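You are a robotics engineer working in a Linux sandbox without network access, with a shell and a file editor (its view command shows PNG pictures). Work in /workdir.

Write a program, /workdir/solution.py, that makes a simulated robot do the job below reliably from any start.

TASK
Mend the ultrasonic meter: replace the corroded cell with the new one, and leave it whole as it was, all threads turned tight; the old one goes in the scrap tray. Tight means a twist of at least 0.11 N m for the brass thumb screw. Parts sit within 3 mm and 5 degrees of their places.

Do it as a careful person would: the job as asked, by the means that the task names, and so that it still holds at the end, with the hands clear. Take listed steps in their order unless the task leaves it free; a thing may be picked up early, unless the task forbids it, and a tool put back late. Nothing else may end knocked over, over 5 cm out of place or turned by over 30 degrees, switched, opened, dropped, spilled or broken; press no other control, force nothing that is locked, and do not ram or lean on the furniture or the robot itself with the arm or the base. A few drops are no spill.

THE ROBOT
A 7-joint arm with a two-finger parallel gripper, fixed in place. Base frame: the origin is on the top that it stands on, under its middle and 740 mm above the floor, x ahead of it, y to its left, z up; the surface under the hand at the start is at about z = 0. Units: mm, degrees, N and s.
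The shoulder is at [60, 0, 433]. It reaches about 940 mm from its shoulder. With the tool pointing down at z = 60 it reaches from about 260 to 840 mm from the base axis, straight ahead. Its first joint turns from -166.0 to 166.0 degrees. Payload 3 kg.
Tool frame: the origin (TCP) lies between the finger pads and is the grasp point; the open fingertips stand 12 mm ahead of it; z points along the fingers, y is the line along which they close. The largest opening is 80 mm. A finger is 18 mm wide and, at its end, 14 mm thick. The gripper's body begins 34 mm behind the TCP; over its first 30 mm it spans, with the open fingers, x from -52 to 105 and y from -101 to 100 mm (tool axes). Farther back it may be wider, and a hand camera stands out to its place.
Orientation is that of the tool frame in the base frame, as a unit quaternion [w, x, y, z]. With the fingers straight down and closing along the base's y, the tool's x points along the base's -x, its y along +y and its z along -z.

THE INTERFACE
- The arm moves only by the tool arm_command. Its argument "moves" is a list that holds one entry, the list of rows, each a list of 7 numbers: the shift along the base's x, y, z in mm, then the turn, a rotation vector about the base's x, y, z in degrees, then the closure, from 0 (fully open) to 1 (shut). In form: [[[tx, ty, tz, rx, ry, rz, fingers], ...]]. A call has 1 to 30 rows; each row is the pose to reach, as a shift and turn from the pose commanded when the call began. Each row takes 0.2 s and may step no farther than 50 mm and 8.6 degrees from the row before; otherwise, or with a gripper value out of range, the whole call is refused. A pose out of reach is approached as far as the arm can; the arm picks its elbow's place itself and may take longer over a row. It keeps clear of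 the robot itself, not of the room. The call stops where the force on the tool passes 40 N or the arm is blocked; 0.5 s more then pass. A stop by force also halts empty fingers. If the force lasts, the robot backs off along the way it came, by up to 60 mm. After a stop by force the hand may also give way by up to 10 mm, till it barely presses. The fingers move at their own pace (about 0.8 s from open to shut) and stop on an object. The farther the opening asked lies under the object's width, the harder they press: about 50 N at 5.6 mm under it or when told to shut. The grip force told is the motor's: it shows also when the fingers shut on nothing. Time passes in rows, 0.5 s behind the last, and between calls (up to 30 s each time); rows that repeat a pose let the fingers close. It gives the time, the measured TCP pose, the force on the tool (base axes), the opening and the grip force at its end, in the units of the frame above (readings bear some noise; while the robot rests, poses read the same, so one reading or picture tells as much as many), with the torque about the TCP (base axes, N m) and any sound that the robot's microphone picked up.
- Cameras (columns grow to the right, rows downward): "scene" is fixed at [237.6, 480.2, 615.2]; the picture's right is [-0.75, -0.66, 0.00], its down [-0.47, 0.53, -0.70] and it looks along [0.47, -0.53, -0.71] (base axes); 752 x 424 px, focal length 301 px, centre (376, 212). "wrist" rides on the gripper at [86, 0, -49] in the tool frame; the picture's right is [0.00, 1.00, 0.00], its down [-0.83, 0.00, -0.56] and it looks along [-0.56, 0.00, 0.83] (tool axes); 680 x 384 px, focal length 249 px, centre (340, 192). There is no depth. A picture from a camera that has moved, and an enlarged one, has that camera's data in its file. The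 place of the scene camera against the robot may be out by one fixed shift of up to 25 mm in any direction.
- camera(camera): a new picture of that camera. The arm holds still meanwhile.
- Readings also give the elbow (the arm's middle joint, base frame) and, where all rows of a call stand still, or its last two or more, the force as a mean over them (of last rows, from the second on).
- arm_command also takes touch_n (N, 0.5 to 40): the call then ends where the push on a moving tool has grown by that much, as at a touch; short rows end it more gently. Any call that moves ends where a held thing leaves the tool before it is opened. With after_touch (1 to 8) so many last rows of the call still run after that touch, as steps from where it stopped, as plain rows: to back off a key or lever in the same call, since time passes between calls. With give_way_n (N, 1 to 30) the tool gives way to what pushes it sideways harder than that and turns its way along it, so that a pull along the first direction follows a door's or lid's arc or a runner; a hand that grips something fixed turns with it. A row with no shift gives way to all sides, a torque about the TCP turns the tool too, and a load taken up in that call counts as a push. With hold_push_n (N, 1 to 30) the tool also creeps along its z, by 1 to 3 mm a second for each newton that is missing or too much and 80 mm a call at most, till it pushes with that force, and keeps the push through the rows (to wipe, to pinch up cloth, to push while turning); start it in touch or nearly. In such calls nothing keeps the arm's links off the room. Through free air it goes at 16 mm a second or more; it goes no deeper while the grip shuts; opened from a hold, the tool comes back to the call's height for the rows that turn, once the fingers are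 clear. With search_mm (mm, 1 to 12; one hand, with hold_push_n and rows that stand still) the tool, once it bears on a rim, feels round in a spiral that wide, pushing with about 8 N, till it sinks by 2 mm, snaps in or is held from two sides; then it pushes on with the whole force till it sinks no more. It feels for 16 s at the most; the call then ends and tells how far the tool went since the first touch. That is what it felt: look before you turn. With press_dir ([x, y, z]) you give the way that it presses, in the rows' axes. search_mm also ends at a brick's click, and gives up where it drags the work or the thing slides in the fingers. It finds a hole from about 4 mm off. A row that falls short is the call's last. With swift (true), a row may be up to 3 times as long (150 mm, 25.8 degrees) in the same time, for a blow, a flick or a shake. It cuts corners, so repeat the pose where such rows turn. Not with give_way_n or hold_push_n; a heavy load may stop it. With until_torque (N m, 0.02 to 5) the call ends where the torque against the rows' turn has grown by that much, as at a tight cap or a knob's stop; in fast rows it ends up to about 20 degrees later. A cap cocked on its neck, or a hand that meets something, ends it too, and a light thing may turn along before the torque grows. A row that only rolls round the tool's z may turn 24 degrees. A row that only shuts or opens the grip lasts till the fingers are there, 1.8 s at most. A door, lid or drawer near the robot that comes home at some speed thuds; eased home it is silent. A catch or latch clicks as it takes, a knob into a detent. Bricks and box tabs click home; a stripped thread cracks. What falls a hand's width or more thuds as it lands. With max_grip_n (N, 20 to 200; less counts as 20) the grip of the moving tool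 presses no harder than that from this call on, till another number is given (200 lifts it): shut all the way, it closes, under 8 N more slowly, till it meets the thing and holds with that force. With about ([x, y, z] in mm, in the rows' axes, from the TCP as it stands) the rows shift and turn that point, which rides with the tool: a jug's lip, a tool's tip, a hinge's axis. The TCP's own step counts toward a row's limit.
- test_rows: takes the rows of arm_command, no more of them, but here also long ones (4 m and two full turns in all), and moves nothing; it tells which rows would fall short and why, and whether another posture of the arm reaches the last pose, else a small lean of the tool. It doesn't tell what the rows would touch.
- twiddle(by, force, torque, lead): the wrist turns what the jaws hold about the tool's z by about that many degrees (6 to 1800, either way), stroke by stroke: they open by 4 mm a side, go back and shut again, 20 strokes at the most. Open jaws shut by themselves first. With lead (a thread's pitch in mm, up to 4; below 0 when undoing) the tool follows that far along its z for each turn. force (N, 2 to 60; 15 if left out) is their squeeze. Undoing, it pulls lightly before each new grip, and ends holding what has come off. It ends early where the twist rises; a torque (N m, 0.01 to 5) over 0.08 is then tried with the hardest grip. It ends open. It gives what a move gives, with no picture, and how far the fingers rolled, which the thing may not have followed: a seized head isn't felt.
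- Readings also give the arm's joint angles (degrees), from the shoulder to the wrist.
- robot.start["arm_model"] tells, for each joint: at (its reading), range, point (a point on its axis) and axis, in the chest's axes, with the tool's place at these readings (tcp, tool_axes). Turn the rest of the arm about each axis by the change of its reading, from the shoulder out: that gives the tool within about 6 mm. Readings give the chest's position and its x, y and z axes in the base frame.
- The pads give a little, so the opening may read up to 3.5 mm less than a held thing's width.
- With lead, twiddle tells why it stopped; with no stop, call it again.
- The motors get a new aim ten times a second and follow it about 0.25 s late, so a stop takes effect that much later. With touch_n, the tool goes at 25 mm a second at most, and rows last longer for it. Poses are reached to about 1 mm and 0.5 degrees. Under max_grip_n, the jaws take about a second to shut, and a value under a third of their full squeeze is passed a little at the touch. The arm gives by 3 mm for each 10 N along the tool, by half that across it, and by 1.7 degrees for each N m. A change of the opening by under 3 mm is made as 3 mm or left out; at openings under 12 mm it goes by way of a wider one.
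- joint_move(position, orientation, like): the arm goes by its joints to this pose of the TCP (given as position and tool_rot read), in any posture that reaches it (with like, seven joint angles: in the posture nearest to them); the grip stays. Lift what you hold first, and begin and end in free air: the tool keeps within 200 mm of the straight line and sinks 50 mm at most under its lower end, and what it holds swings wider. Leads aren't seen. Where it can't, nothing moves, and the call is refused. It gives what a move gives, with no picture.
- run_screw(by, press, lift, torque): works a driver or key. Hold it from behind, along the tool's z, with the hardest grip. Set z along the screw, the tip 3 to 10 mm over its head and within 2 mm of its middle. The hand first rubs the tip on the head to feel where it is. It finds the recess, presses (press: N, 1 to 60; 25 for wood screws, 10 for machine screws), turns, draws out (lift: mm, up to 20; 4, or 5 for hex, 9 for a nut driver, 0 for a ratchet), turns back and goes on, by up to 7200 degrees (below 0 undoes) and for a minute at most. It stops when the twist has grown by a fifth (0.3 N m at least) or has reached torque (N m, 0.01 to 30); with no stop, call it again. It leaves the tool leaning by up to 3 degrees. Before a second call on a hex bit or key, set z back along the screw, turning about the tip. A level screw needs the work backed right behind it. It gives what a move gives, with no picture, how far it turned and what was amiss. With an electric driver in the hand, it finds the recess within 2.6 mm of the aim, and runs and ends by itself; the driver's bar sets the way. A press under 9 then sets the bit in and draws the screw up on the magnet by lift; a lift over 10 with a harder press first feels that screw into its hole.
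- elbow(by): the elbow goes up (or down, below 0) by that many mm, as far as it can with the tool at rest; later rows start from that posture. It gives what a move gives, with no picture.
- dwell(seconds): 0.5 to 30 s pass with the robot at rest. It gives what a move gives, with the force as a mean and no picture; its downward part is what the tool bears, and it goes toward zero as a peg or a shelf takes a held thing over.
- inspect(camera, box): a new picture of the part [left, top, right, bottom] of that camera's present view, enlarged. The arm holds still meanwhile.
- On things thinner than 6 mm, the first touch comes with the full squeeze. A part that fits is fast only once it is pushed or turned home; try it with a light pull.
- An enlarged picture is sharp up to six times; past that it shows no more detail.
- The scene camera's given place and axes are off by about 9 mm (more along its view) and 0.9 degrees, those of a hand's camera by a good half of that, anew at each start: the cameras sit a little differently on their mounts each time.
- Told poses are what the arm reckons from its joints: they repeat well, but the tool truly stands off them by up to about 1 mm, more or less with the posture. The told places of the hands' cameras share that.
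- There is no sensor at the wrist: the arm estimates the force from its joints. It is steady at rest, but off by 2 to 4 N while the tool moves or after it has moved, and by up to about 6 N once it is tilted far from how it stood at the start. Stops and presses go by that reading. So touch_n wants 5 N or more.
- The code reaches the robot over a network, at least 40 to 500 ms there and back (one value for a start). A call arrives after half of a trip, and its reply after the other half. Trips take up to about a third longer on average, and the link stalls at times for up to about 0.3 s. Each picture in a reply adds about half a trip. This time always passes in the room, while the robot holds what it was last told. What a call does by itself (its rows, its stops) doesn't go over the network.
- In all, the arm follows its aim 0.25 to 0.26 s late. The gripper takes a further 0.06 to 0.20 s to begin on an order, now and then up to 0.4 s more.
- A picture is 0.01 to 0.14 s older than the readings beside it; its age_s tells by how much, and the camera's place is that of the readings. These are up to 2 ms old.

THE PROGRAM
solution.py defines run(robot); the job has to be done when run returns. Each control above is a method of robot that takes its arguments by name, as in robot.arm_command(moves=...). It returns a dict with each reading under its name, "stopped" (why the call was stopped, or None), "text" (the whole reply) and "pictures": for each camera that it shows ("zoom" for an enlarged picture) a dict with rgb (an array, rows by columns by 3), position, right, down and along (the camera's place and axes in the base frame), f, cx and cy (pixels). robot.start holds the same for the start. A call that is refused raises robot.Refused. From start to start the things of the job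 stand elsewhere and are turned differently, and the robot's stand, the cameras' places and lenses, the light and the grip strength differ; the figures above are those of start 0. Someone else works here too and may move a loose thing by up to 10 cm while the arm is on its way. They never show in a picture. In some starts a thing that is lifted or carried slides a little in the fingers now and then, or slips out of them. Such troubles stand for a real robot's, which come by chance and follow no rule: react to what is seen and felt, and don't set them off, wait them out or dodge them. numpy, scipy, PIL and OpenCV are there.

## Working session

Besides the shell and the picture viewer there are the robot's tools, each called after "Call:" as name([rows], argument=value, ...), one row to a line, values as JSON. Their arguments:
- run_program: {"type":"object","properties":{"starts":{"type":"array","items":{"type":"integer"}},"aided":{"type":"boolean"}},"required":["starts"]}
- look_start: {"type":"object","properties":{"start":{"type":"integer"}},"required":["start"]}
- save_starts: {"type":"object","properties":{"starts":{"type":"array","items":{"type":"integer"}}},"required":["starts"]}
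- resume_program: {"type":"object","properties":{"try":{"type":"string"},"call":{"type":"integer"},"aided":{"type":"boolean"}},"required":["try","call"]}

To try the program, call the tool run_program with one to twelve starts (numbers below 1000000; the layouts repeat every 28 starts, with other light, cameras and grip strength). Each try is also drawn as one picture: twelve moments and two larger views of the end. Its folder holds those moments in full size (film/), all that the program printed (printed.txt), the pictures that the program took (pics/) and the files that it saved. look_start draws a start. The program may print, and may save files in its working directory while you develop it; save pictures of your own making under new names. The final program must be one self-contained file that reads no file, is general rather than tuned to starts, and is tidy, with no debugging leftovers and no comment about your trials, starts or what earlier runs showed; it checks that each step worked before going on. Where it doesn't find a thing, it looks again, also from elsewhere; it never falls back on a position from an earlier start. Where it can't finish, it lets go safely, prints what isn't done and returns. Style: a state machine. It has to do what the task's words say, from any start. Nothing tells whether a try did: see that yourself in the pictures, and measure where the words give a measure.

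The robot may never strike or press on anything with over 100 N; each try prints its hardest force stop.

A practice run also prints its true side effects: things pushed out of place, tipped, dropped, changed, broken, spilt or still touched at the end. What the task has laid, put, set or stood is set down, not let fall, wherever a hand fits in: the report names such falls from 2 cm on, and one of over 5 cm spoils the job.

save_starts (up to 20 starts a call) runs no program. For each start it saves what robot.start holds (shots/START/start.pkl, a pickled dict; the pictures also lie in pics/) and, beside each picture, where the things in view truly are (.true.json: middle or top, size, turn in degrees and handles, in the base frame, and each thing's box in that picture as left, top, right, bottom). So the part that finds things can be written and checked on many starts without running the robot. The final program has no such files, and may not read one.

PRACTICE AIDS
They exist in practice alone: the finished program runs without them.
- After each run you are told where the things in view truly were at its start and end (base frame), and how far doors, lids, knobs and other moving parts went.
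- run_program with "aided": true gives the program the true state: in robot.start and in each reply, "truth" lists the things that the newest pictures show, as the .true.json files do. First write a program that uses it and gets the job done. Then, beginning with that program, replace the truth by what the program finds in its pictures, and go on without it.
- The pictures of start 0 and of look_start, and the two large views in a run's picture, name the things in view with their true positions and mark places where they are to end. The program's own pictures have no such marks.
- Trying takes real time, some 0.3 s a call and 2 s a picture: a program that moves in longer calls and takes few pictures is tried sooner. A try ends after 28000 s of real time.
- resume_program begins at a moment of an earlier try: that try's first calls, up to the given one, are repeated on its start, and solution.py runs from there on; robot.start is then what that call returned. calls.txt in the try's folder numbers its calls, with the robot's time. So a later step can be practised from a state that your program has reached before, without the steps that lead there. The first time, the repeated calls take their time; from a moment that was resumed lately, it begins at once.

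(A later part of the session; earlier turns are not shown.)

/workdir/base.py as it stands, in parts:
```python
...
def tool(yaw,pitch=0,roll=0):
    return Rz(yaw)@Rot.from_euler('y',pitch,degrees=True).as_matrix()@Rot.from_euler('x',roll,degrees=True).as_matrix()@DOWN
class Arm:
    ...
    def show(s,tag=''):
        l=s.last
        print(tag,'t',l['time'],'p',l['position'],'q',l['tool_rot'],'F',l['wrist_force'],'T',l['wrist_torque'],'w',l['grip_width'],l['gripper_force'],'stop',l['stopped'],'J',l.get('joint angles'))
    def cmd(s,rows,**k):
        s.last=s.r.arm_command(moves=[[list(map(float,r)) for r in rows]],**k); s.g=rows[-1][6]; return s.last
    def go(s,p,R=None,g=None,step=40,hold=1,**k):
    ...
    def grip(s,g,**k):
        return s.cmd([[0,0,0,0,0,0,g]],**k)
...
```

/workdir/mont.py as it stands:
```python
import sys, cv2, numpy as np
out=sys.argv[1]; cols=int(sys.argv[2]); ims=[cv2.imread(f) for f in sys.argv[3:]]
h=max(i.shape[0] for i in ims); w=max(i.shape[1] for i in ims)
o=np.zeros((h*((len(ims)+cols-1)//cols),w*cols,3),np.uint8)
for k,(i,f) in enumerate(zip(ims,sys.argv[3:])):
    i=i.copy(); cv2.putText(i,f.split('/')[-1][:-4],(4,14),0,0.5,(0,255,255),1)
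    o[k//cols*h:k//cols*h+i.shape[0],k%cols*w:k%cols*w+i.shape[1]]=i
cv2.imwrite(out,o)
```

View /workdir/pics/m.png

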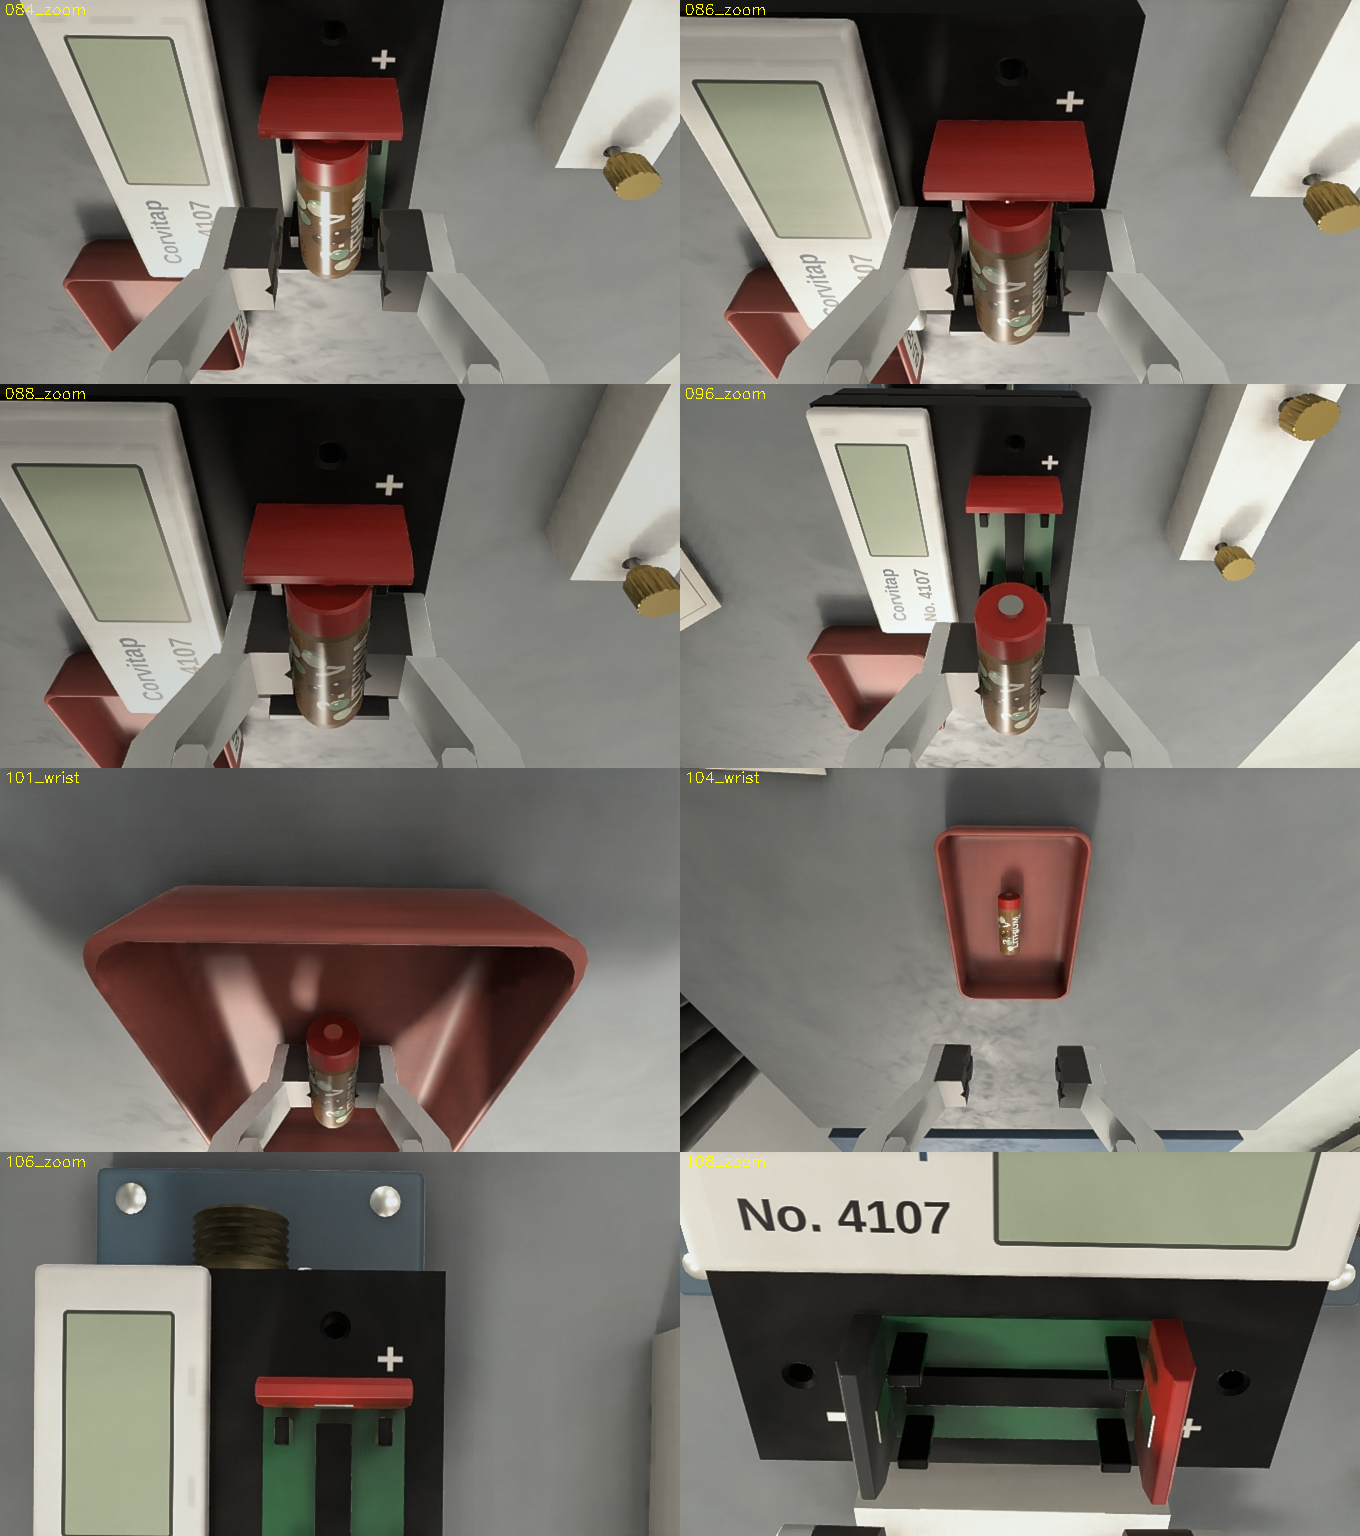

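```bash
cd /workdir; cat > ex1.py <<'E'
def tr(d,names=('screw','cover','cell')):
    for t in d.get('truth',[]):
        if any(n in t['name'] for n in names): print('   ',t['name'],t.get('centre'),t['yaw'],t.get('tilt'))
def sh(a,tag=''):
    l=a.last; print(tag,l['position'],'F',l['wrist_force'],'T',l['wrist_torque'],'w',l['grip_width'],(l['stopped'] or '')[:40], l.get('sound',''))
def run(robot):
    robot.start.update(robot.dwell(seconds=0.5))
    a=Arm(robot); a.g=0.55
    a.go([540,192,180]); a.go([378,320,150],tool(131)); a.go([378,320,60],tool(131))
    r=robot.inspect(camera='wrist',box=[240,130,440,330])
    a.go([378,320,13.5],tool(131),step=6); sh(a)
    a.grip(1,max_grip_n=50); sh(a)
    a.go([378,320,150]); 
    r=robot.inspect(camera='wrist',box=[270,230,410,384]); tr(r,('new',))
    a.go([540,192,150],tool(0)); a.go([540,192,120],tool(0)); sh(a)
    r=robot.inspect(camera='wrist',box=[240,150,440,384]); tr(r,('new',))
    a.go([540,192,108],tool(0)); sh(a)
    for i in range(12):
        a.cmd([[0,0,-0.75,0,0,0,1],[0,0,-1.5,0,0,0,1],[0,0,-1.5,0,0,0,1]]); sh(a)
        if a.last['wrist_force'][2]>25: break
    print(a.last['text'])
    r=robot.inspect(camera='wrist',box=[240,150,440,384]); tr(r,('new',))
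    a.grip(0.68); a.go(a.p+[0,0,50]); sh(a)
    r=robot.inspect(camera='wrist',box=[240,130,440,330]); tr(r)
E
cat base.py ex1.py > solution.py; tail -1 runs/009_start0/calls.txt
```

```text
89 480.1 s inspect
```

Call:
resume_program(try="runs/009_start0", call=89, aided=true)

```text
start 0: the program ran to its end; ended at 519 s after 29 calls; force stops 0; side effects: none; picture: runs/010_start0/film.png
truly, at the start (base frame, mm): white battery cover middle [540.0, 192.0, 92.0], turned 180.0 degrees; new cell middle [378.0, 320.0, 9.0], turned -49.0 degrees; brass thumb screw middle [584.0, 192.0, 97.0], turned -180.0 degrees; brass thumb screw middle [496.0, 192.0, 97.0], turned -180.0 degrees; scrap tray top [770.0, 70.0, 4.0], turned 0.0 degrees; leaflet middle [461.0, -140.0, 133.0], turned 178.0 degrees
truly, at the end (base frame, mm): white battery cover middle [541.0, 320.0, 14.0], turned 180.0 degrees; new cell middle [540.0, 192.0, 91.0], turned -180.0 degrees; brass thumb screw middle [585.0, 320.0, 24.0], turned -23.0 degrees; brass thumb screw middle [498.0, 320.0, 24.0], turned 74.0 degrees; scrap tray top [769.0, 86.0, 4.0], turned -4.0 degrees; scrap tray middle [769.0, 86.0, 15.0], turned 176.0 degrees; leaflet middle [461.0, -140.0, 133.0], turned 178.0 degrees
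 [378.2, 320.0, 13.8] F [0.6, -0.4, -0.3] T [0.02, 0.05, 0.01] w 35.8  
 [378.2, 320.0, 13.9] F [0.6, -0.4, -0.3] T [0.04, 0.05, 0.0] w 16.6  
    new cell [379.0, 320.0, 144.0] -49.0 1
 [540.4, 191.6, 120.1] F [-0.5, -1.8, -1.9] T [0.22, -0.15, -0.17] w 16.6  
    new cell [541.0, 191.0, 114.0] 180.0 1
 [539.3, 192.0, 107.9] F [-1.1, 1.5, -0.9] T [-0.08, -0.17, -0.12] w 16.6  
 [539.3, 192.0, 106.2] F [0.0, 0.7, -1.5] T [0.08, 0.05, -0.01] w 16.6  
 [539.1, 192.0, 104.5] F [0.1, -0.2, -1.8] T [0.21, 0.18, 0.01] w 16.6  
 [539.4, 192.3, 103.8] F [-0.3, -0.5, 0.0] T [0.28, 0.08, -0.05] w 16.6  
 [539.4, 192.3, 102.6] F [-3.5, -1.6, 3.2] T [0.16, 0.07, -0.09] w 16.6  
 [539.4, 192.2, 102.5] F [-3.5, 0.3, 4.2] T [0.2, 0.02, -0.1] w 16.6  
 [539.1, 192.5, 102.0] F [-3.4, -2.0, 6.9] T [0.29, 0.06, -0.08] w 16.6  
 [539.0, 192.5, 99.9] F [-3.2, -1.9, 5.7] T [0.22, 0.09, -0.11] w 16.6  
 [539.1, 192.0, 98.5] F [-3.5, -1.1, 4.9] T [0.11, 0.01, -0.1] w 16.6  
 [539.3, 192.1, 96.9] F [-3.4, -0.9, 5.0] T [0.11, 0.08, -0.07] w 16.6  
 [539.4, 192.1, 96.8] F [-6.3, -0.6, 9.0] T [0.14, 0.14, -0.09] w 16.6  
 [539.4, 192.1, 96.8] F [-6.0, -2.2, 11.4] T [0.09, 0.17, -0.05] w 16.6  
 [539.5, 192.1, 96.7] F [-7.7, -3.1, 16.7] T [0.11, 0.21, -0.07] w 16.6  
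time: 515.0
position: [539.5, 192.1, 96.7]
tool_rot: [0.0, -0.003, 1.0, 0.001]
wrist_force: [-7.7, -3.1, 16.7]
wrist_torque: [0.11, 0.21, -0.07]
grip_width: 16.6
gripper_force: 50.2
joint angles: [18.6, 33.7, 2.5, 130.4, -4.6, 16.0, 24.8]
elbow: [290.1, 81.0, 649.9]
joints allow a turn about the tool's z of: [140.0, -270.0]
chest position: [0.0, -0.3, 432.9]
chest axes: [[1.0, 0.0, 0.0003], [0.0, 1.0, 0.0001], [-0.0003, -0.0001, 1.0]]
    new cell [540.0, 192.0, 91.0] -180.0 1
 [539.9, 192.1, 140.0] F [0.1, 0.1, -1.4] T [0.06, -0.06, -0.25] w 25.9  
    white battery cover [541.0, 320.0, 14.0] 180.0 0
    new cell [540.0, 192.0, 91.0] -180.0 1
    brass thumb screw [585.0, 320.0, 24.0] -23.0 0
    brass thumb screw [498.0, 320.0, 24.0] 74.0 0
    corroded cell [752.0, 126.0, 13.0] -4.0 180
```

```bash
cd /workdir; P=runs/010_start0/pics; python3 mont.py pics/m.png 2 $(ls $P/*.png | tail -5) runs/010_start0/film/11*
```

```text
(no output)
```

View /workdir/pics/m.png

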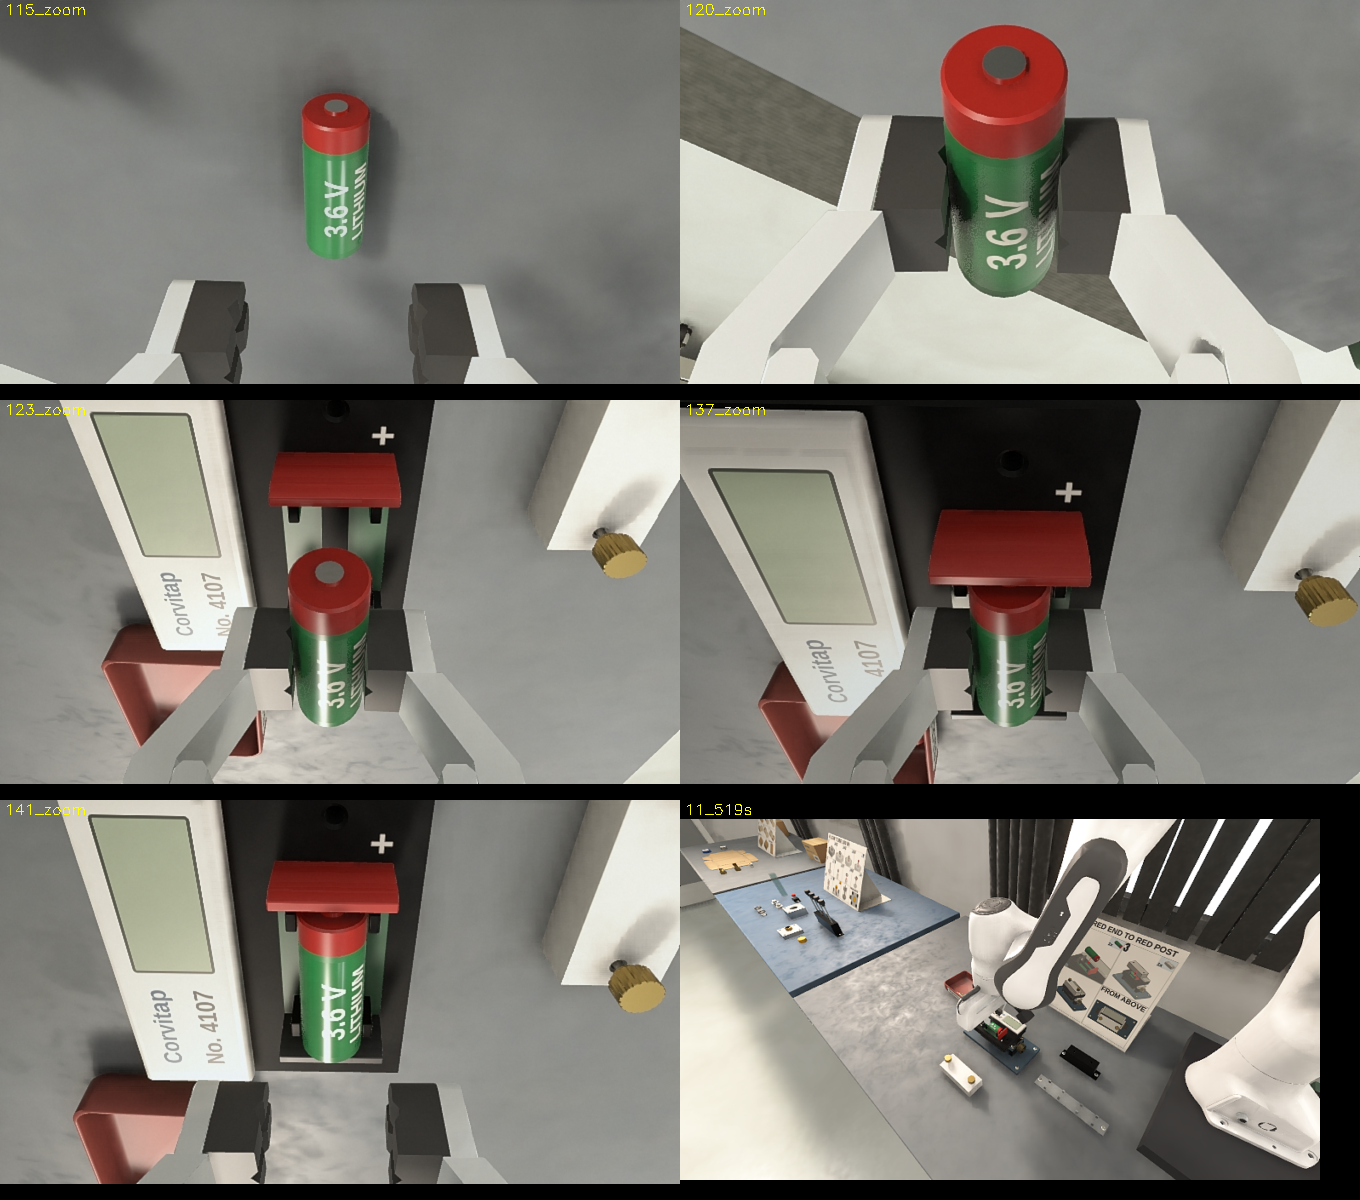

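View /workdir/runs/010_start0/film.png

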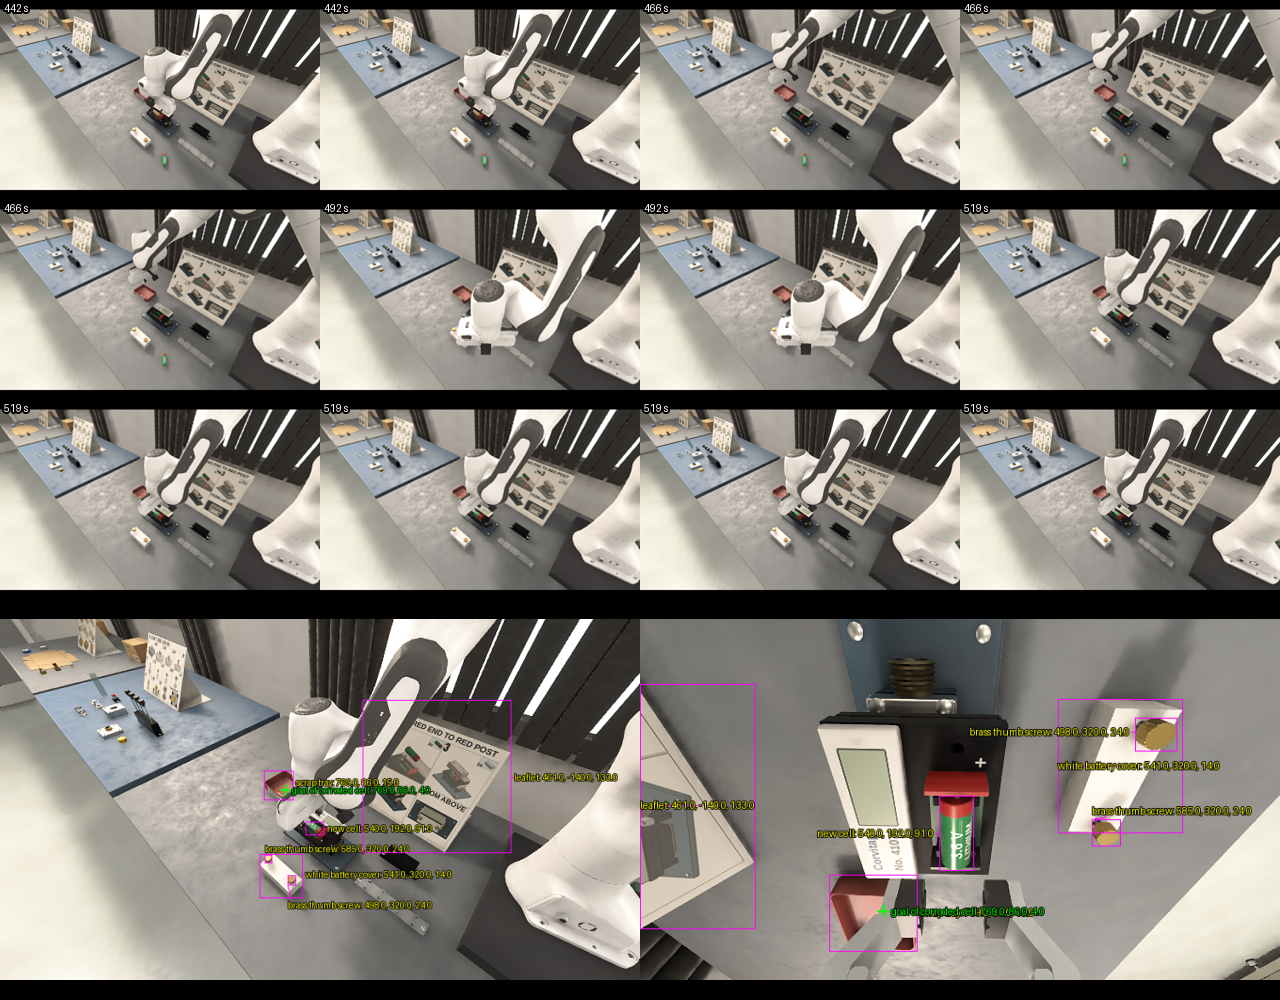

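```bash
cd /workdir; cat >> base.py <<'E'
def tr(d,names=('screw','cover','cell')):
    print('   ',' | '.join(f"{t['name'][-8:]} {t.get('centre',t.get('top'))} {t['yaw']} {t.get('tilt')}" for t in d.get('truth',[]) if any(n in t['name'] for n in names)))
def sh(a,tag=''):
    l=a.last; print(tag,l['time'],l['position'],'F',l['wrist_force'],'T',l['wrist_torque'],'w',l['grip_width'],(l['stopped'] or '')[:70], l.get('sound',''))
def tail(r): print('  ',r['text'].split('chest axes')[1].split('\n',1)[1:])
E
cat > ex1.py <<'E'
def run(robot):
    robot.start.update(robot.dwell(seconds=0.5))
    a=Arm(robot); a.g=0.68
    a.go([541,320,160],tool(0),g=0.2); a.go([541,320,60],tool(0)); a.go([541,320,26],tool(0),step=8); sh(a)
    a.grip(1,max_grip_n=40); sh(a)
    r=robot.inspect(camera='wrist',box=[140,100,540,384]); tr(r,('screw','cover','tray'))
    a.go([541,320,150],step=20); a.go([540,192,150],step=20); a.go([540,192,135]); sh(a)
    r=robot.inspect(camera='wrist',box=[140,100,540,384]); tr(r,('screw','cover','tray'))
    a.go([540,192,115],step=4); sh(a)
    for i in range(9):
        a.cmd([[0,0,-0.75,0,0,0,1],[0,0,-1.5,0,0,0,1],[0,0,-1.5,0,0,0,1]]); sh(a)
        if a.last['wrist_force'][2]>5: break
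    r=robot.inspect(camera='wrist',box=[140,100,540,384]); tr(r,('screw','cover','tray'))
    a.grip(0.2); a.go(a.p+[0,0,60]); a.go([496,192,165],tool(0),g=0.55);
    r=robot.camera(camera='wrist'); tr(r,('screw','cover','tray'))
    a.go([496,192,124],tool(0),step=8); sh(a)
    for i in range(4):
        r=robot.twiddle(by=1800,force=15,lead=0.7,torque=0.16); a.last=r; sh(a); tail(r)
        r=robot.camera(camera='wrist'); tr(r,('screw','cover','tray'))
        if a.last['stopped']: break
E
cat base.py ex1.py > solution.py; tail -1 runs/010_start0/calls.txt
```

```text
118 518.7 s inspect
```

Call:
resume_program(try="runs/010_start0", call=118, aided=true)

```text
start 0: the program ran to its end; ended at 753 s after 32 calls; force stops 0; side effects: none; picture: runs/011_start0/film.png
truly, at the start (base frame, mm): white battery cover middle [540.0, 192.0, 92.0], turned 180.0 degrees; new cell middle [378.0, 320.0, 9.0], turned -49.0 degrees; brass thumb screw middle [584.0, 192.0, 97.0], turned -180.0 degrees; brass thumb screw middle [496.0, 192.0, 97.0], turned -180.0 degrees; scrap tray top [770.0, 70.0, 4.0], turned 0.0 degrees; leaflet middle [461.0, -140.0, 133.0], turned 178.0 degrees
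truly, at the end (base frame, mm): white battery cover middle [541.0, 192.0, 92.0], turned 179.0 degrees; new cell middle [488.0, 285.0, 9.0], turned -52.0 degrees; brass thumb screw middle [584.0, 192.0, 101.0], turned -21.0 degrees; brass thumb screw middle [496.0, 192.0, 97.0], turned 41.0 degrees; corroded cell middle [752.0, 126.0, 13.0], turned -4.0 degrees; scrap tray top [769.0, 86.0, 4.0], turned -4.0 degrees; scrap tray middle [769.0, 86.0, 15.0], turned 176.0 degrees; leaflet middle [461.0, -140.0, 133.0], turned 178.0 degrees
b screw [498.0, 320.0, 24.0] 74.0 0 | rap tray [769.0, 86.0, 15.0] 176.0 0
 531.3 [539.8, 192.7, 134.7] F [0.6, -0.9, -1.5] T [0.17, 0.03, -0.07] w 44.5  
    ry cover [540.0, 192.0, 123.0] 179.0 0 | mb screw [585.0, 192.0, 128.0] -22.0 0 | mb screw [497.0, 194.0, 128.0] 74.0 0 | rap tray [769.0, 86.0, 15.0] 176.0 0
 533.4 [540.3, 191.7, 115.6] F [-0.5, -1.0, -2.3] T [0.03, -0.22, -0.07] w 44.2  
 534.8 [540.1, 191.8, 114.2] F [0.3, -0.7, -1.9] T [-0.05, -0.03, -0.09] w 44.2  
 536.1 [540.1, 191.8, 112.6] F [0.5, -0.7, -1.5] T [0.05, -0.01, -0.13] w 44.2  
 537.4 [540.2, 191.7, 110.9] F [0.5, -0.3, -1.6] T [0.03, -0.05, -0.01] w 44.2  
 538.7 [539.8, 192.1, 108.8] F [-1.1, 1.3, -3.6] T [0.02, -0.13, -0.01] w 44.2  
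 540.0 [539.9, 192.2, 108.7] F [-0.4, 0.3, -1.5] T [0.11, -0.25, 0.01] w 44.2  
 541.3 [539.9, 192.1, 107.1] F [-0.7, 0.9, -1.0] T [0.09, -0.22, 0.03] w 44.2  
 542.6 [539.9, 192.6, 105.7] F [-0.1, -0.4, -1.0] T [0.13, -0.16, -0.12] w 44.2  
 543.9 [540.3, 192.3, 104.4] F [-1.1, -0.5, 0.3] T [0.12, -0.09, -0.02] w 44.2  
 545.2 [540.3, 192.5, 104.2] F [-2.4, -0.4, 3.5] T [0.03, -0.17, -0.05] w 44.2  
    ry cover [541.0, 192.0, 92.0] 179.0 0 | mb screw [584.0, 192.0, 101.0] -21.0 0 | mb screw [496.0, 192.0, 101.0] 75.0 0 | rap tray [769.0, 86.0, 15.0] 176.0 0
    ry cover [541.0, 192.0, 92.0] 179.0 0 | mb screw [584.0, 192.0, 101.0] -21.0 0 | mb screw [496.0, 192.0, 101.0] 75.0 0 | rap tray [769.0, 86.0, 15.0] 176.0 0
 552.2 [495.6, 191.9, 123.3] F [-0.1, -1.0, -0.5] T [0.12, -0.17, 0.0] w 36.2  
 614.9 [495.4, 191.9, 121.9] F [0.4, -0.9, -0.4] T [0.09, 0.03, -0.23] w 28.2  
   ['fingers rolled: 1020.0\nstrokes: 7']
    ry cover [541.0, 192.0, 92.0] 179.0 0 | mb screw [584.0, 192.0, 101.0] -21.0 0 | mb screw [496.0, 192.0, 99.0] 136.0 0 | rap tray [769.0, 86.0, 15.0] 176.0 0
 675.4 [495.2, 192.0, 119.3] F [-1.8, -1.2, -0.9] T [0.19, -0.22, -0.06] w 28.2  
   ['fingers rolled: 900.0\nstrokes: 6']
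    ry cover [541.0, 192.0, 92.0] 179.0 0 | mb screw [584.0, 192.0, 101.0] -21.0 0 | mb screw [496.0, 192.0, 97.0] -43.0 0 | rap tray [769.0, 86.0, 15.0] 176.0 0
 752.4 [494.6, 192.5, 117.8] F [-0.4, -0.5, -1.5] T [0.11, -0.03, -0.04] w 28.2 the twist at the wrist rose to the torque asked for 
   ['fingers rolled: 424.0\nstrokes: 10\nstopped: the twist at the wrist rose to the torque asked for']
    ry cover [541.0, 192.0, 92.0] 179.0 0 | mb screw [584.0, 192.0, 101.0] -21.0 0 | mb screw [496.0, 192.0, 97.0] 41.0 0 | rap tray [769.0, 86.0, 15.0] 176.0 0
```

```bash
cd /workdir; head -c 700 runs/011_start0/printed.txt; P=runs/011_start0/pics; ls $P; python3 mont.py pics/m.png 2 $(ls $P/*.png | head -6)
```

```text
 523.5 [541.1, 319.6, 26.1] F [0.1, -0.5, -1.9] T [0.01, -0.04, -0.2] w 64.0  
 525.2 [541.2, 319.6, 26.3] F [-0.1, -0.3, -1.8] T [-0.02, -0.08, -0.2] w 44.5  
    ry cover [542.0, 320.0, 14.0] 179.0 0 | mb screw [586.0, 319.0, 24.0] -22.0 0 | mb screw [498.0, 320.0, 24.0] 74.0 0 | rap tray [769.0, 86.0, 15.0] 176.0 0
 531.3 [539.8, 192.7, 134.7] F [0.6, -0.9, -1.5] T [0.17, 0.03, -0.07] w 44.5  
    ry cover [540.0, 192.0, 123.0] 179.0 0 | mb screw [585.0, 192.0, 128.0] -22.0 0 | mb screw [497.0, 194.0, 128.0] 74.0 0 | rap tray [769.0, 86.0, 15.0] 176.0 0
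 533.4 [540.3, 191.7, 115.6] F [-0.5, -1.0, -2.3] T [0.03, -0.22, -0.07] w 44.2  
 534.8 [540.1, 191.8, 114.2] F [0.3, -0.7, -1.9] T [-0.142_zoom.json
142_zoom.png
148_zoom.json
148_zoom.png
152_zoom.json
152_zoom.png
164_zoom.json
164_zoom.png
168_wrist.json
168_wrist.png
172_wrist.json
172_wrist.png
175_wrist.json
175_wrist.png
178_wrist.json
178_wrist.png
```

View /workdir/pics/m.png

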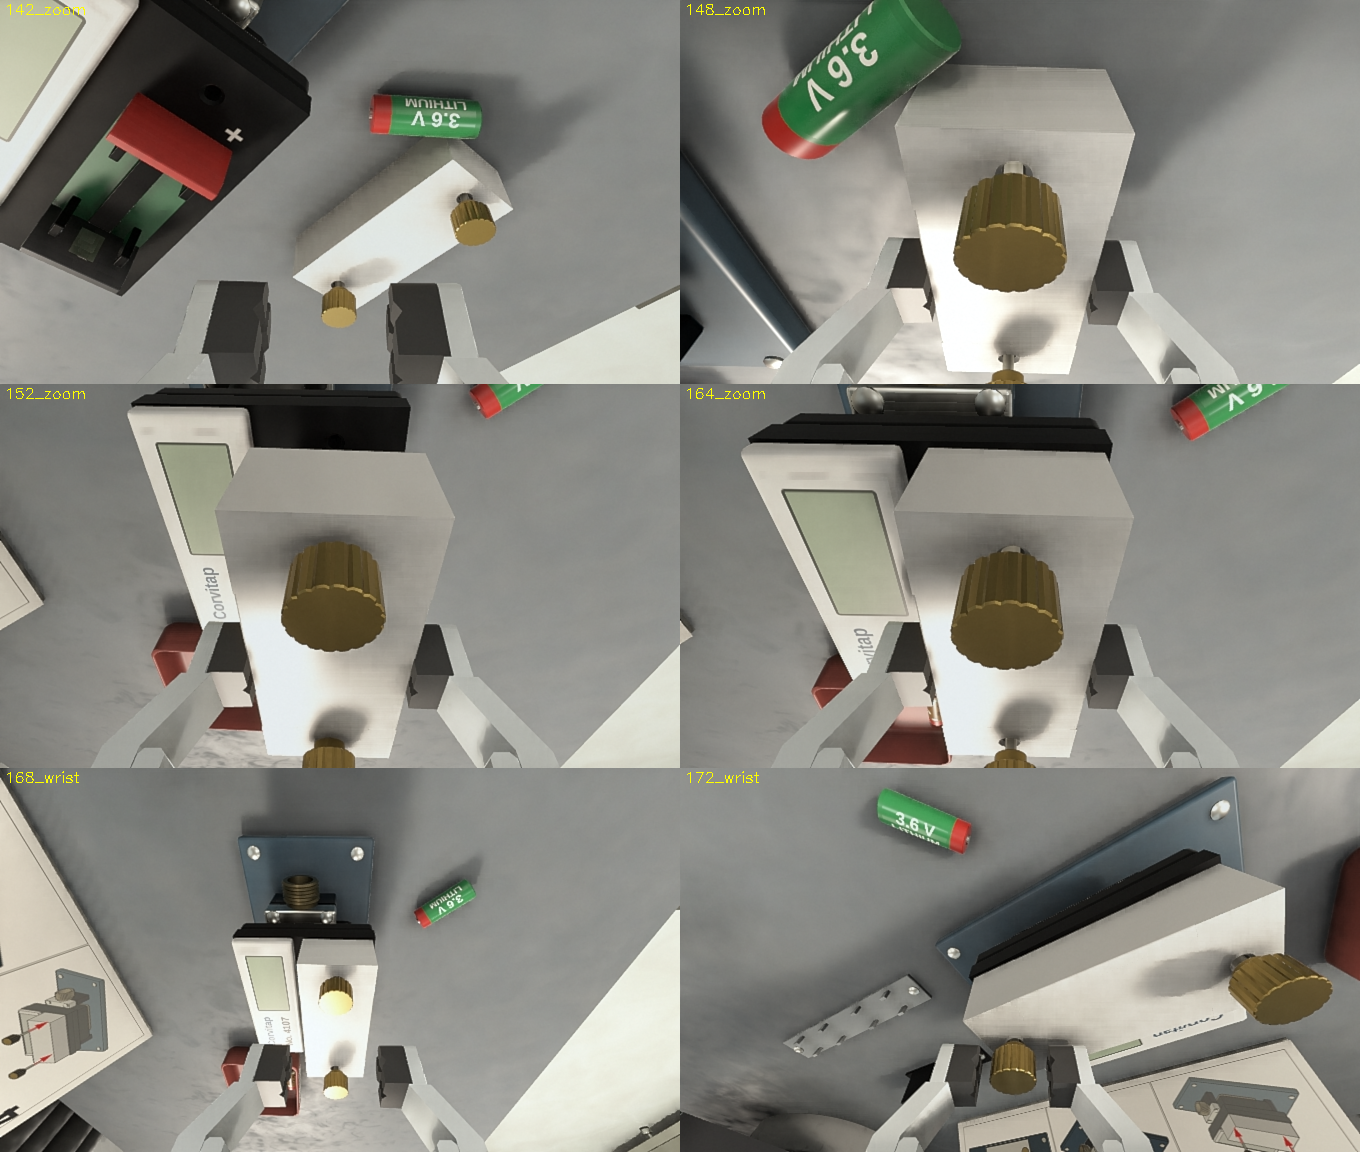

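```bash
cd /workdir
cat > ex1.py <<'E'
def yaw(a): 
    R=a.R; return np.degrees(np.arctan2(-R[1,0],-R[0,0]))
def run(robot):
    a=Arm(robot)
    a.go(a.p+[0,0,60])
    a.go([496,192,380],tool(60))
    a.go([496,192,150],tool(60),g=0.55); a.go([496,192,150],tool(60));
    a.go([496,192,120],tool(60),step=10); a.show()
    # free-air turning for the friction level
    for s in (-1,-1,1,1,-1,-1,-1):
        a.cmd([[0,0,0,0,0,1.5*s,a.g],[0,0,0,0,0,3*s,a.g],[0,0,0,0,0,3*s,a.g],[0,0,0,0,0,3*s,a.g]]); print('air',s,round(yaw(a),2),a.last['wrist_torque'])
    a.grip(1); sh(a)
    for i in range(30):
        a.cmd([[0,0,0,0,0,-1.5,1],[0,0,0,0,0,-3,1],[0,0,0,0,0,-3,1],[0,0,0,0,0,-3,1]]); 
        r=robot.camera(camera='wrist')
        y=[t['yaw'] for t in r['truth'] if 'screw' in t['name'] and t['centre'][0]<540]
        print(i,round(yaw(a),2),a.last['wrist_torque'],a.last['wrist_force'],y,a.last['grip_width'],a.last['text'].split('chest axes')[1].split('\n',1)[1:])
E
cat base.py ex1.py > solution.py
```

```text
(no output)
```

Call:
run_program(starts=[0], aided=true)

```text
start 0: the program ran to its end; ended at 75 s after 73 calls; force stops 0; side effects: sv screw is still touched; picture: runs/012_start0/film.png
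truly, at the start (base frame, mm): white battery cover middle [540.0, 192.0, 92.0], turned 180.0 degrees; new cell middle [378.0, 320.0, 9.0], turned -49.0 degrees; brass thumb screw middle [584.0, 192.0, 97.0], turned -180.0 degrees; brass thumb screw middle [496.0, 192.0, 97.0], turned -180.0 degrees; scrap tray top [770.0, 70.0, 4.0], turned 0.0 degrees; leaflet middle [461.0, -140.0, 133.0], turned 178.0 degrees
truly, at the end (base frame, mm): white battery cover middle [540.0, 192.0, 92.0], turned 180.0 degrees; new cell middle [378.0, 320.0, 9.0], turned -49.0 degrees; brass thumb screw middle [584.0, 192.0, 97.0], turned -180.0 degrees; brass thumb screw middle [496.0, 192.0, 97.0], turned 139.0 degrees; scrap tray top [770.0, 70.0, 4.0], turned 0.0 degrees; scrap tray middle [770.0, 70.0, 15.0], turned 180.0 degrees; leaflet middle [461.0, -140.0, 133.0], turned 178.0 degrees
 t 8.8 p [495.5, 192.3, 119.9] q [0.001, -0.502, 0.865, -0.004] F [0.7, -0.5, -0.8] T [0.21, 0.17, -0.02] w 36.5 0.0 stop None J [32.7, 26.7, -6.8, 139.4, 10.8, 14.2, -44.1]
air -1 57.49 [0.29, -0.04, 0.1]
air -1 54.41 [0.19, -0.16, 0.08]
air 1 57.13 [0.06, 0.14, -0.08]
air 1 60.0 [0.07, 0.1, 0.05]
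air -1 57.23 [0.2, 0.09, -0.01]
air -1 54.41 [0.04, 0.03, -0.07]
air -1 51.18 [0.08, 0.03, -0.15]
 20.8 [495.4, 192.3, 119.7] F [-0.2, 0.2, -0.4] T [0.02, 0.06, -0.11] w 16.6  
0 48.56 [0.05, 0.01, 0.07] [-0.1, -0.6, 0.3] [177.0] 16.6 []
1 45.18 [0.2, -0.08, 0.12] [0.8, -0.2, -0.7] [174.0] 16.6 []
2 42.2 [0.0, -0.13, 0.06] [0.4, -0.3, -0.4] [171.0] 16.6 []
3 39.41 [0.22, -0.04, 0.03] [-0.3, 0.0, -0.6] [168.0] 16.6 []
4 36.47 [0.07, -0.01, -0.02] [1.0, -1.1, 0.2] [165.0] 16.6 []
5 33.61 [-0.03, -0.04, 0.11] [0.3, -0.7, 0.2] [162.0] 16.6 []
6 30.49 [0.13, 0.2, 0.09] [1.2, -1.4, 0.0] [159.0] 16.6 []
7 27.54 [-0.01, -0.18, 0.21] [0.0, 1.8, -1.6] [156.0] 16.6 []
8 24.49 [-0.12, -0.19, 0.06] [0.1, 0.6, -0.2] [153.0] 16.6 []
9 21.68 [0.3, -0.08, 0.16] [0.0, -1.1, -1.0] [150.0] 16.6 []
10 18.64 [-0.22, -0.12, 0.17] [0.7, -0.3, 0.0] [148.0] 16.6 []
11 15.29 [-0.24, -0.05, 0.2] [0.3, -0.8, 0.6] [146.0] 16.6 []
12 12.52 [-0.13, -0.03, 0.23] [0.0, 1.5, -0.1] [146.0] 16.6 []
13 9.52 [0.35, -0.12, 0.01] [0.2, 0.1, -0.5] [145.0] 16.6 []
14 6.54 [0.55, -0.06, -0.07] [1.0, -0.2, -0.9] [145.0] 16.6 []
15 3.55 [0.05, -0.07, -0.05] [0.7, -0.4, -0.9] [145.0] 16.6 []
16 0.46 [0.23, 0.08, -0.01] [0.8, -1.8, 1.8] [145.0] 16.6 []
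17 -2.52 [0.19, 0.09, 0.14] [1.0, -1.2, 3.7] [145.0] 16.6 []
18 -5.16 [0.28, -0.14, 0.09] [1.0, -1.9, 3.0] [144.0] 16.6 []
19 -8.38 [0.37, -0.07, 0.11] [0.3, -0.5, 0.5] [143.0] 16.3 []
20 -11.71 [0.15, 0.11, 0.08] [-1.5, -1.2, 2.7] [143.0] 16.6 []
21 -14.48 [0.05, 0.05, 0.14] [1.2, -1.0, 3.2] [142.0] 16.6 []
22 -17.61 [0.25, -0.08, -0.13] [0.1, -0.7, 1.8] [142.0] 16.6 []
23 -20.73 [-0.09, -0.03, -0.08] [0.4, 0.9, 4.3] [142.0] 16.3 []
24 -23.43 [0.18, -0.12, -0.06] [0.1, -0.8, 2.5] [142.0] 16.6 []
25 -26.49 [0.06, -0.2, -0.03] [-0.4, -0.7, 2.8] [142.0] 16.6 []
26 -29.43 [0.19, -0.02, 0.08] [-0.1, -1.0, 1.2] [141.0] 16.6 []
27 -32.16 [0.12, 0.12, 0.11] [0.2, -2.1, 3.7] [140.0] 16.6 []
28 -35.28 [0.29, 0.0, 0.02] [-0.6, -2.0, 2.9] [140.0] 16.3 []
29 -38.43 [-0.01, 0.07, -0.01] [-1.6, -2.0, 4.3] [139.0] 16.6 []
```

```bash
cd /workdir; cat runs/012_start0/printed.txt | sed 's/mean force.*\]"*//' | cut -c1-150
```

```text
 t 8.8 p [495.5, 192.3, 119.9] q [0.001, -0.502, 0.865, -0.004] F [0.7, -0.5, -0.8] T [0.21, 0.17, -0.02] w 36.5 0.0 stop None J [32.7, 26.7, -6.8, 13
air -1 57.49 [0.29, -0.04, 0.1]
air -1 54.41 [0.19, -0.16, 0.08]
air 1 57.13 [0.06, 0.14, -0.08]
air 1 60.0 [0.07, 0.1, 0.05]
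air -1 57.23 [0.2, 0.09, -0.01]
air -1 54.41 [0.04, 0.03, -0.07]
air -1 51.18 [0.08, 0.03, -0.15]
 20.8 [495.4, 192.3, 119.7] F [-0.2, 0.2, -0.4] T [0.02, 0.06, -0.11] w 16.6  
0 48.56 [0.05, 0.01, 0.07] [-0.1, -0.6, 0.3] [177.0] 16.6 []
1 45.18 [0.2, -0.08, 0.12] [0.8, -0.2, -0.7] [174.0] 16.6 []
2 42.2 [0.0, -0.13, 0.06] [0.4, -0.3, -0.4] [171.0] 16.6 []
3 39.41 [0.22, -0.04, 0.03] [-0.3, 0.0, -0.6] [168.0] 16.6 []
4 36.47 [0.07, -0.01, -0.02] [1.0, -1.1, 0.2] [165.0] 16.6 []
5 33.61 [-0.03, -0.04, 0.11] [0.3, -0.7, 0.2] [162.0] 16.6 []
6 30.49 [0.13, 0.2, 0.09] [1.2, -1.4, 0.0] [159.0] 16.6 []
7 27.54 [-0.01, -0.18, 0.21] [0.0, 1.8, -1.6] [156.0] 16.6 []
8 24.49 [-0.12, -0.19, 0.06] [0.1, 0.6, -0.2] [153.0] 16.6 []
9 21.68 [0.3, -0.08, 0.16] [0.0, -1.1, -1.0] [150.0] 16.6 []
10 18.64 [-0.22, -0.12, 0.17] [0.7, -0.3, 0.0] [148.0] 16.6 []
11 15.29 [-0.24, -0.05, 0.2] [0.3, -0.8, 0.6] [146.0] 16.6 []
12 12.52 [-0.13, -0.03, 0.23] [0.0, 1.5, -0.1] [146.0] 16.6 []
13 9.52 [0.35, -0.12, 0.01] [0.2, 0.1, -0.5] [145.0] 16.6 []
14 6.54 [0.55, -0.06, -0.07] [1.0, -0.2, -0.9] [145.0] 16.6 []
15 3.55 [0.05, -0.07, -0.05] [0.7, -0.4, -0.9] [145.0] 16.6 []
16 0.46 [0.23, 0.08, -0.01] [0.8, -1.8, 1.8] [145.0] 16.6 []
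17 -2.52 [0.19, 0.09, 0.14] [1.0, -1.2, 3.7] [145.0] 16.6 []
18 -5.16 [0.28, -0.14, 0.09] [1.0, -1.9, 3.0] [144.0] 16.6 []
19 -8.38 [0.37, -0.07, 0.11] [0.3, -0.5, 0.5] [143.0] 16.3 []
20 -11.71 [0.15, 0.11, 0.08] [-1.5, -1.2, 2.7] [143.0] 16.6 []
21 -14.48 [0.05, 0.05, 0.14] [1.2, -1.0, 3.2] [142.0] 16.6 []
22 -17.61 [0.25, -0.08, -0.13] [0.1, -0.7, 1.8] [142.0] 16.6 []
23 -20.73 [-0.09, -0.03, -0.08] [0.4, 0.9, 4.3] [142.0] 16.3 []
24 -23.43 [0.18, -0.12, -0.06] [0.1, -0.8, 2.5] [142.0] 16.6 []
25 -26.49 [0.06, -0.2, -0.03] [-0.4, -0.7, 2.8] [142.0] 16.6 []
26 -29.43 [0.19, -0.02, 0.08] [-0.1, -1.0, 1.2] [141.0] 16.6 []
27 -32.16 [0.12, 0.12, 0.11] [0.2, -2.1, 3.7] [140.0] 16.6 []
28 -35.28 [0.29, 0.0, 0.02] [-0.6, -2.0, 2.9] [140.0] 16.3 []
29 -38.43 [-0.01, 0.07, -0.01] [-1.6, -2.0, 4.3] [139.0] 16.6 []
```

```bash
cd /workdir; cat > ex1.py <<'E'
def yaw(a): 
    R=a.R; return np.degrees(np.arctan2(-R[1,0],-R[0,0]))
def run(robot):
    a=Arm(robot)
    a.go(a.p+[0,0,60])
    sc=[t['centre'] for t in robot.start['truth'] if 'screw' in t['name']]
    sc.sort(key=lambda c:np.hypot(c[0],c[1])); x,y,_=sc[0]
    Y=np.degrees(np.arctan2(y,x))+45
    a.go([x,y,380],tool(Y))
    a.go([x,y,150],tool(Y),g=0.55); a.go([x,y,150],tool(Y));
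    a.go([x,y,119.5],tool(Y),step=10); sh(a)
    a.grip(1); print('grip',a.last['gripper_force']); a.grip(0.65)
    for tq in (0.06,0.11,0.15,0.2,0.3,0.5,1.0):
        r=robot.twiddle(by=120,force=15,torque=tq); a.last=r; 
        r=robot.camera(camera='wrist')
        yy=[t['yaw'] for t in r['truth'] if 'screw' in t['name'] and np.hypot(t['centre'][0]-x,t['centre'][1]-y)<10]
        print(tq,a.last['time'],yy,a.last['text'].split('chest axes')[1].split('\n',1)[1:])
E
cat base.py ex1.py > solution.py
```

```text
(no output)
```

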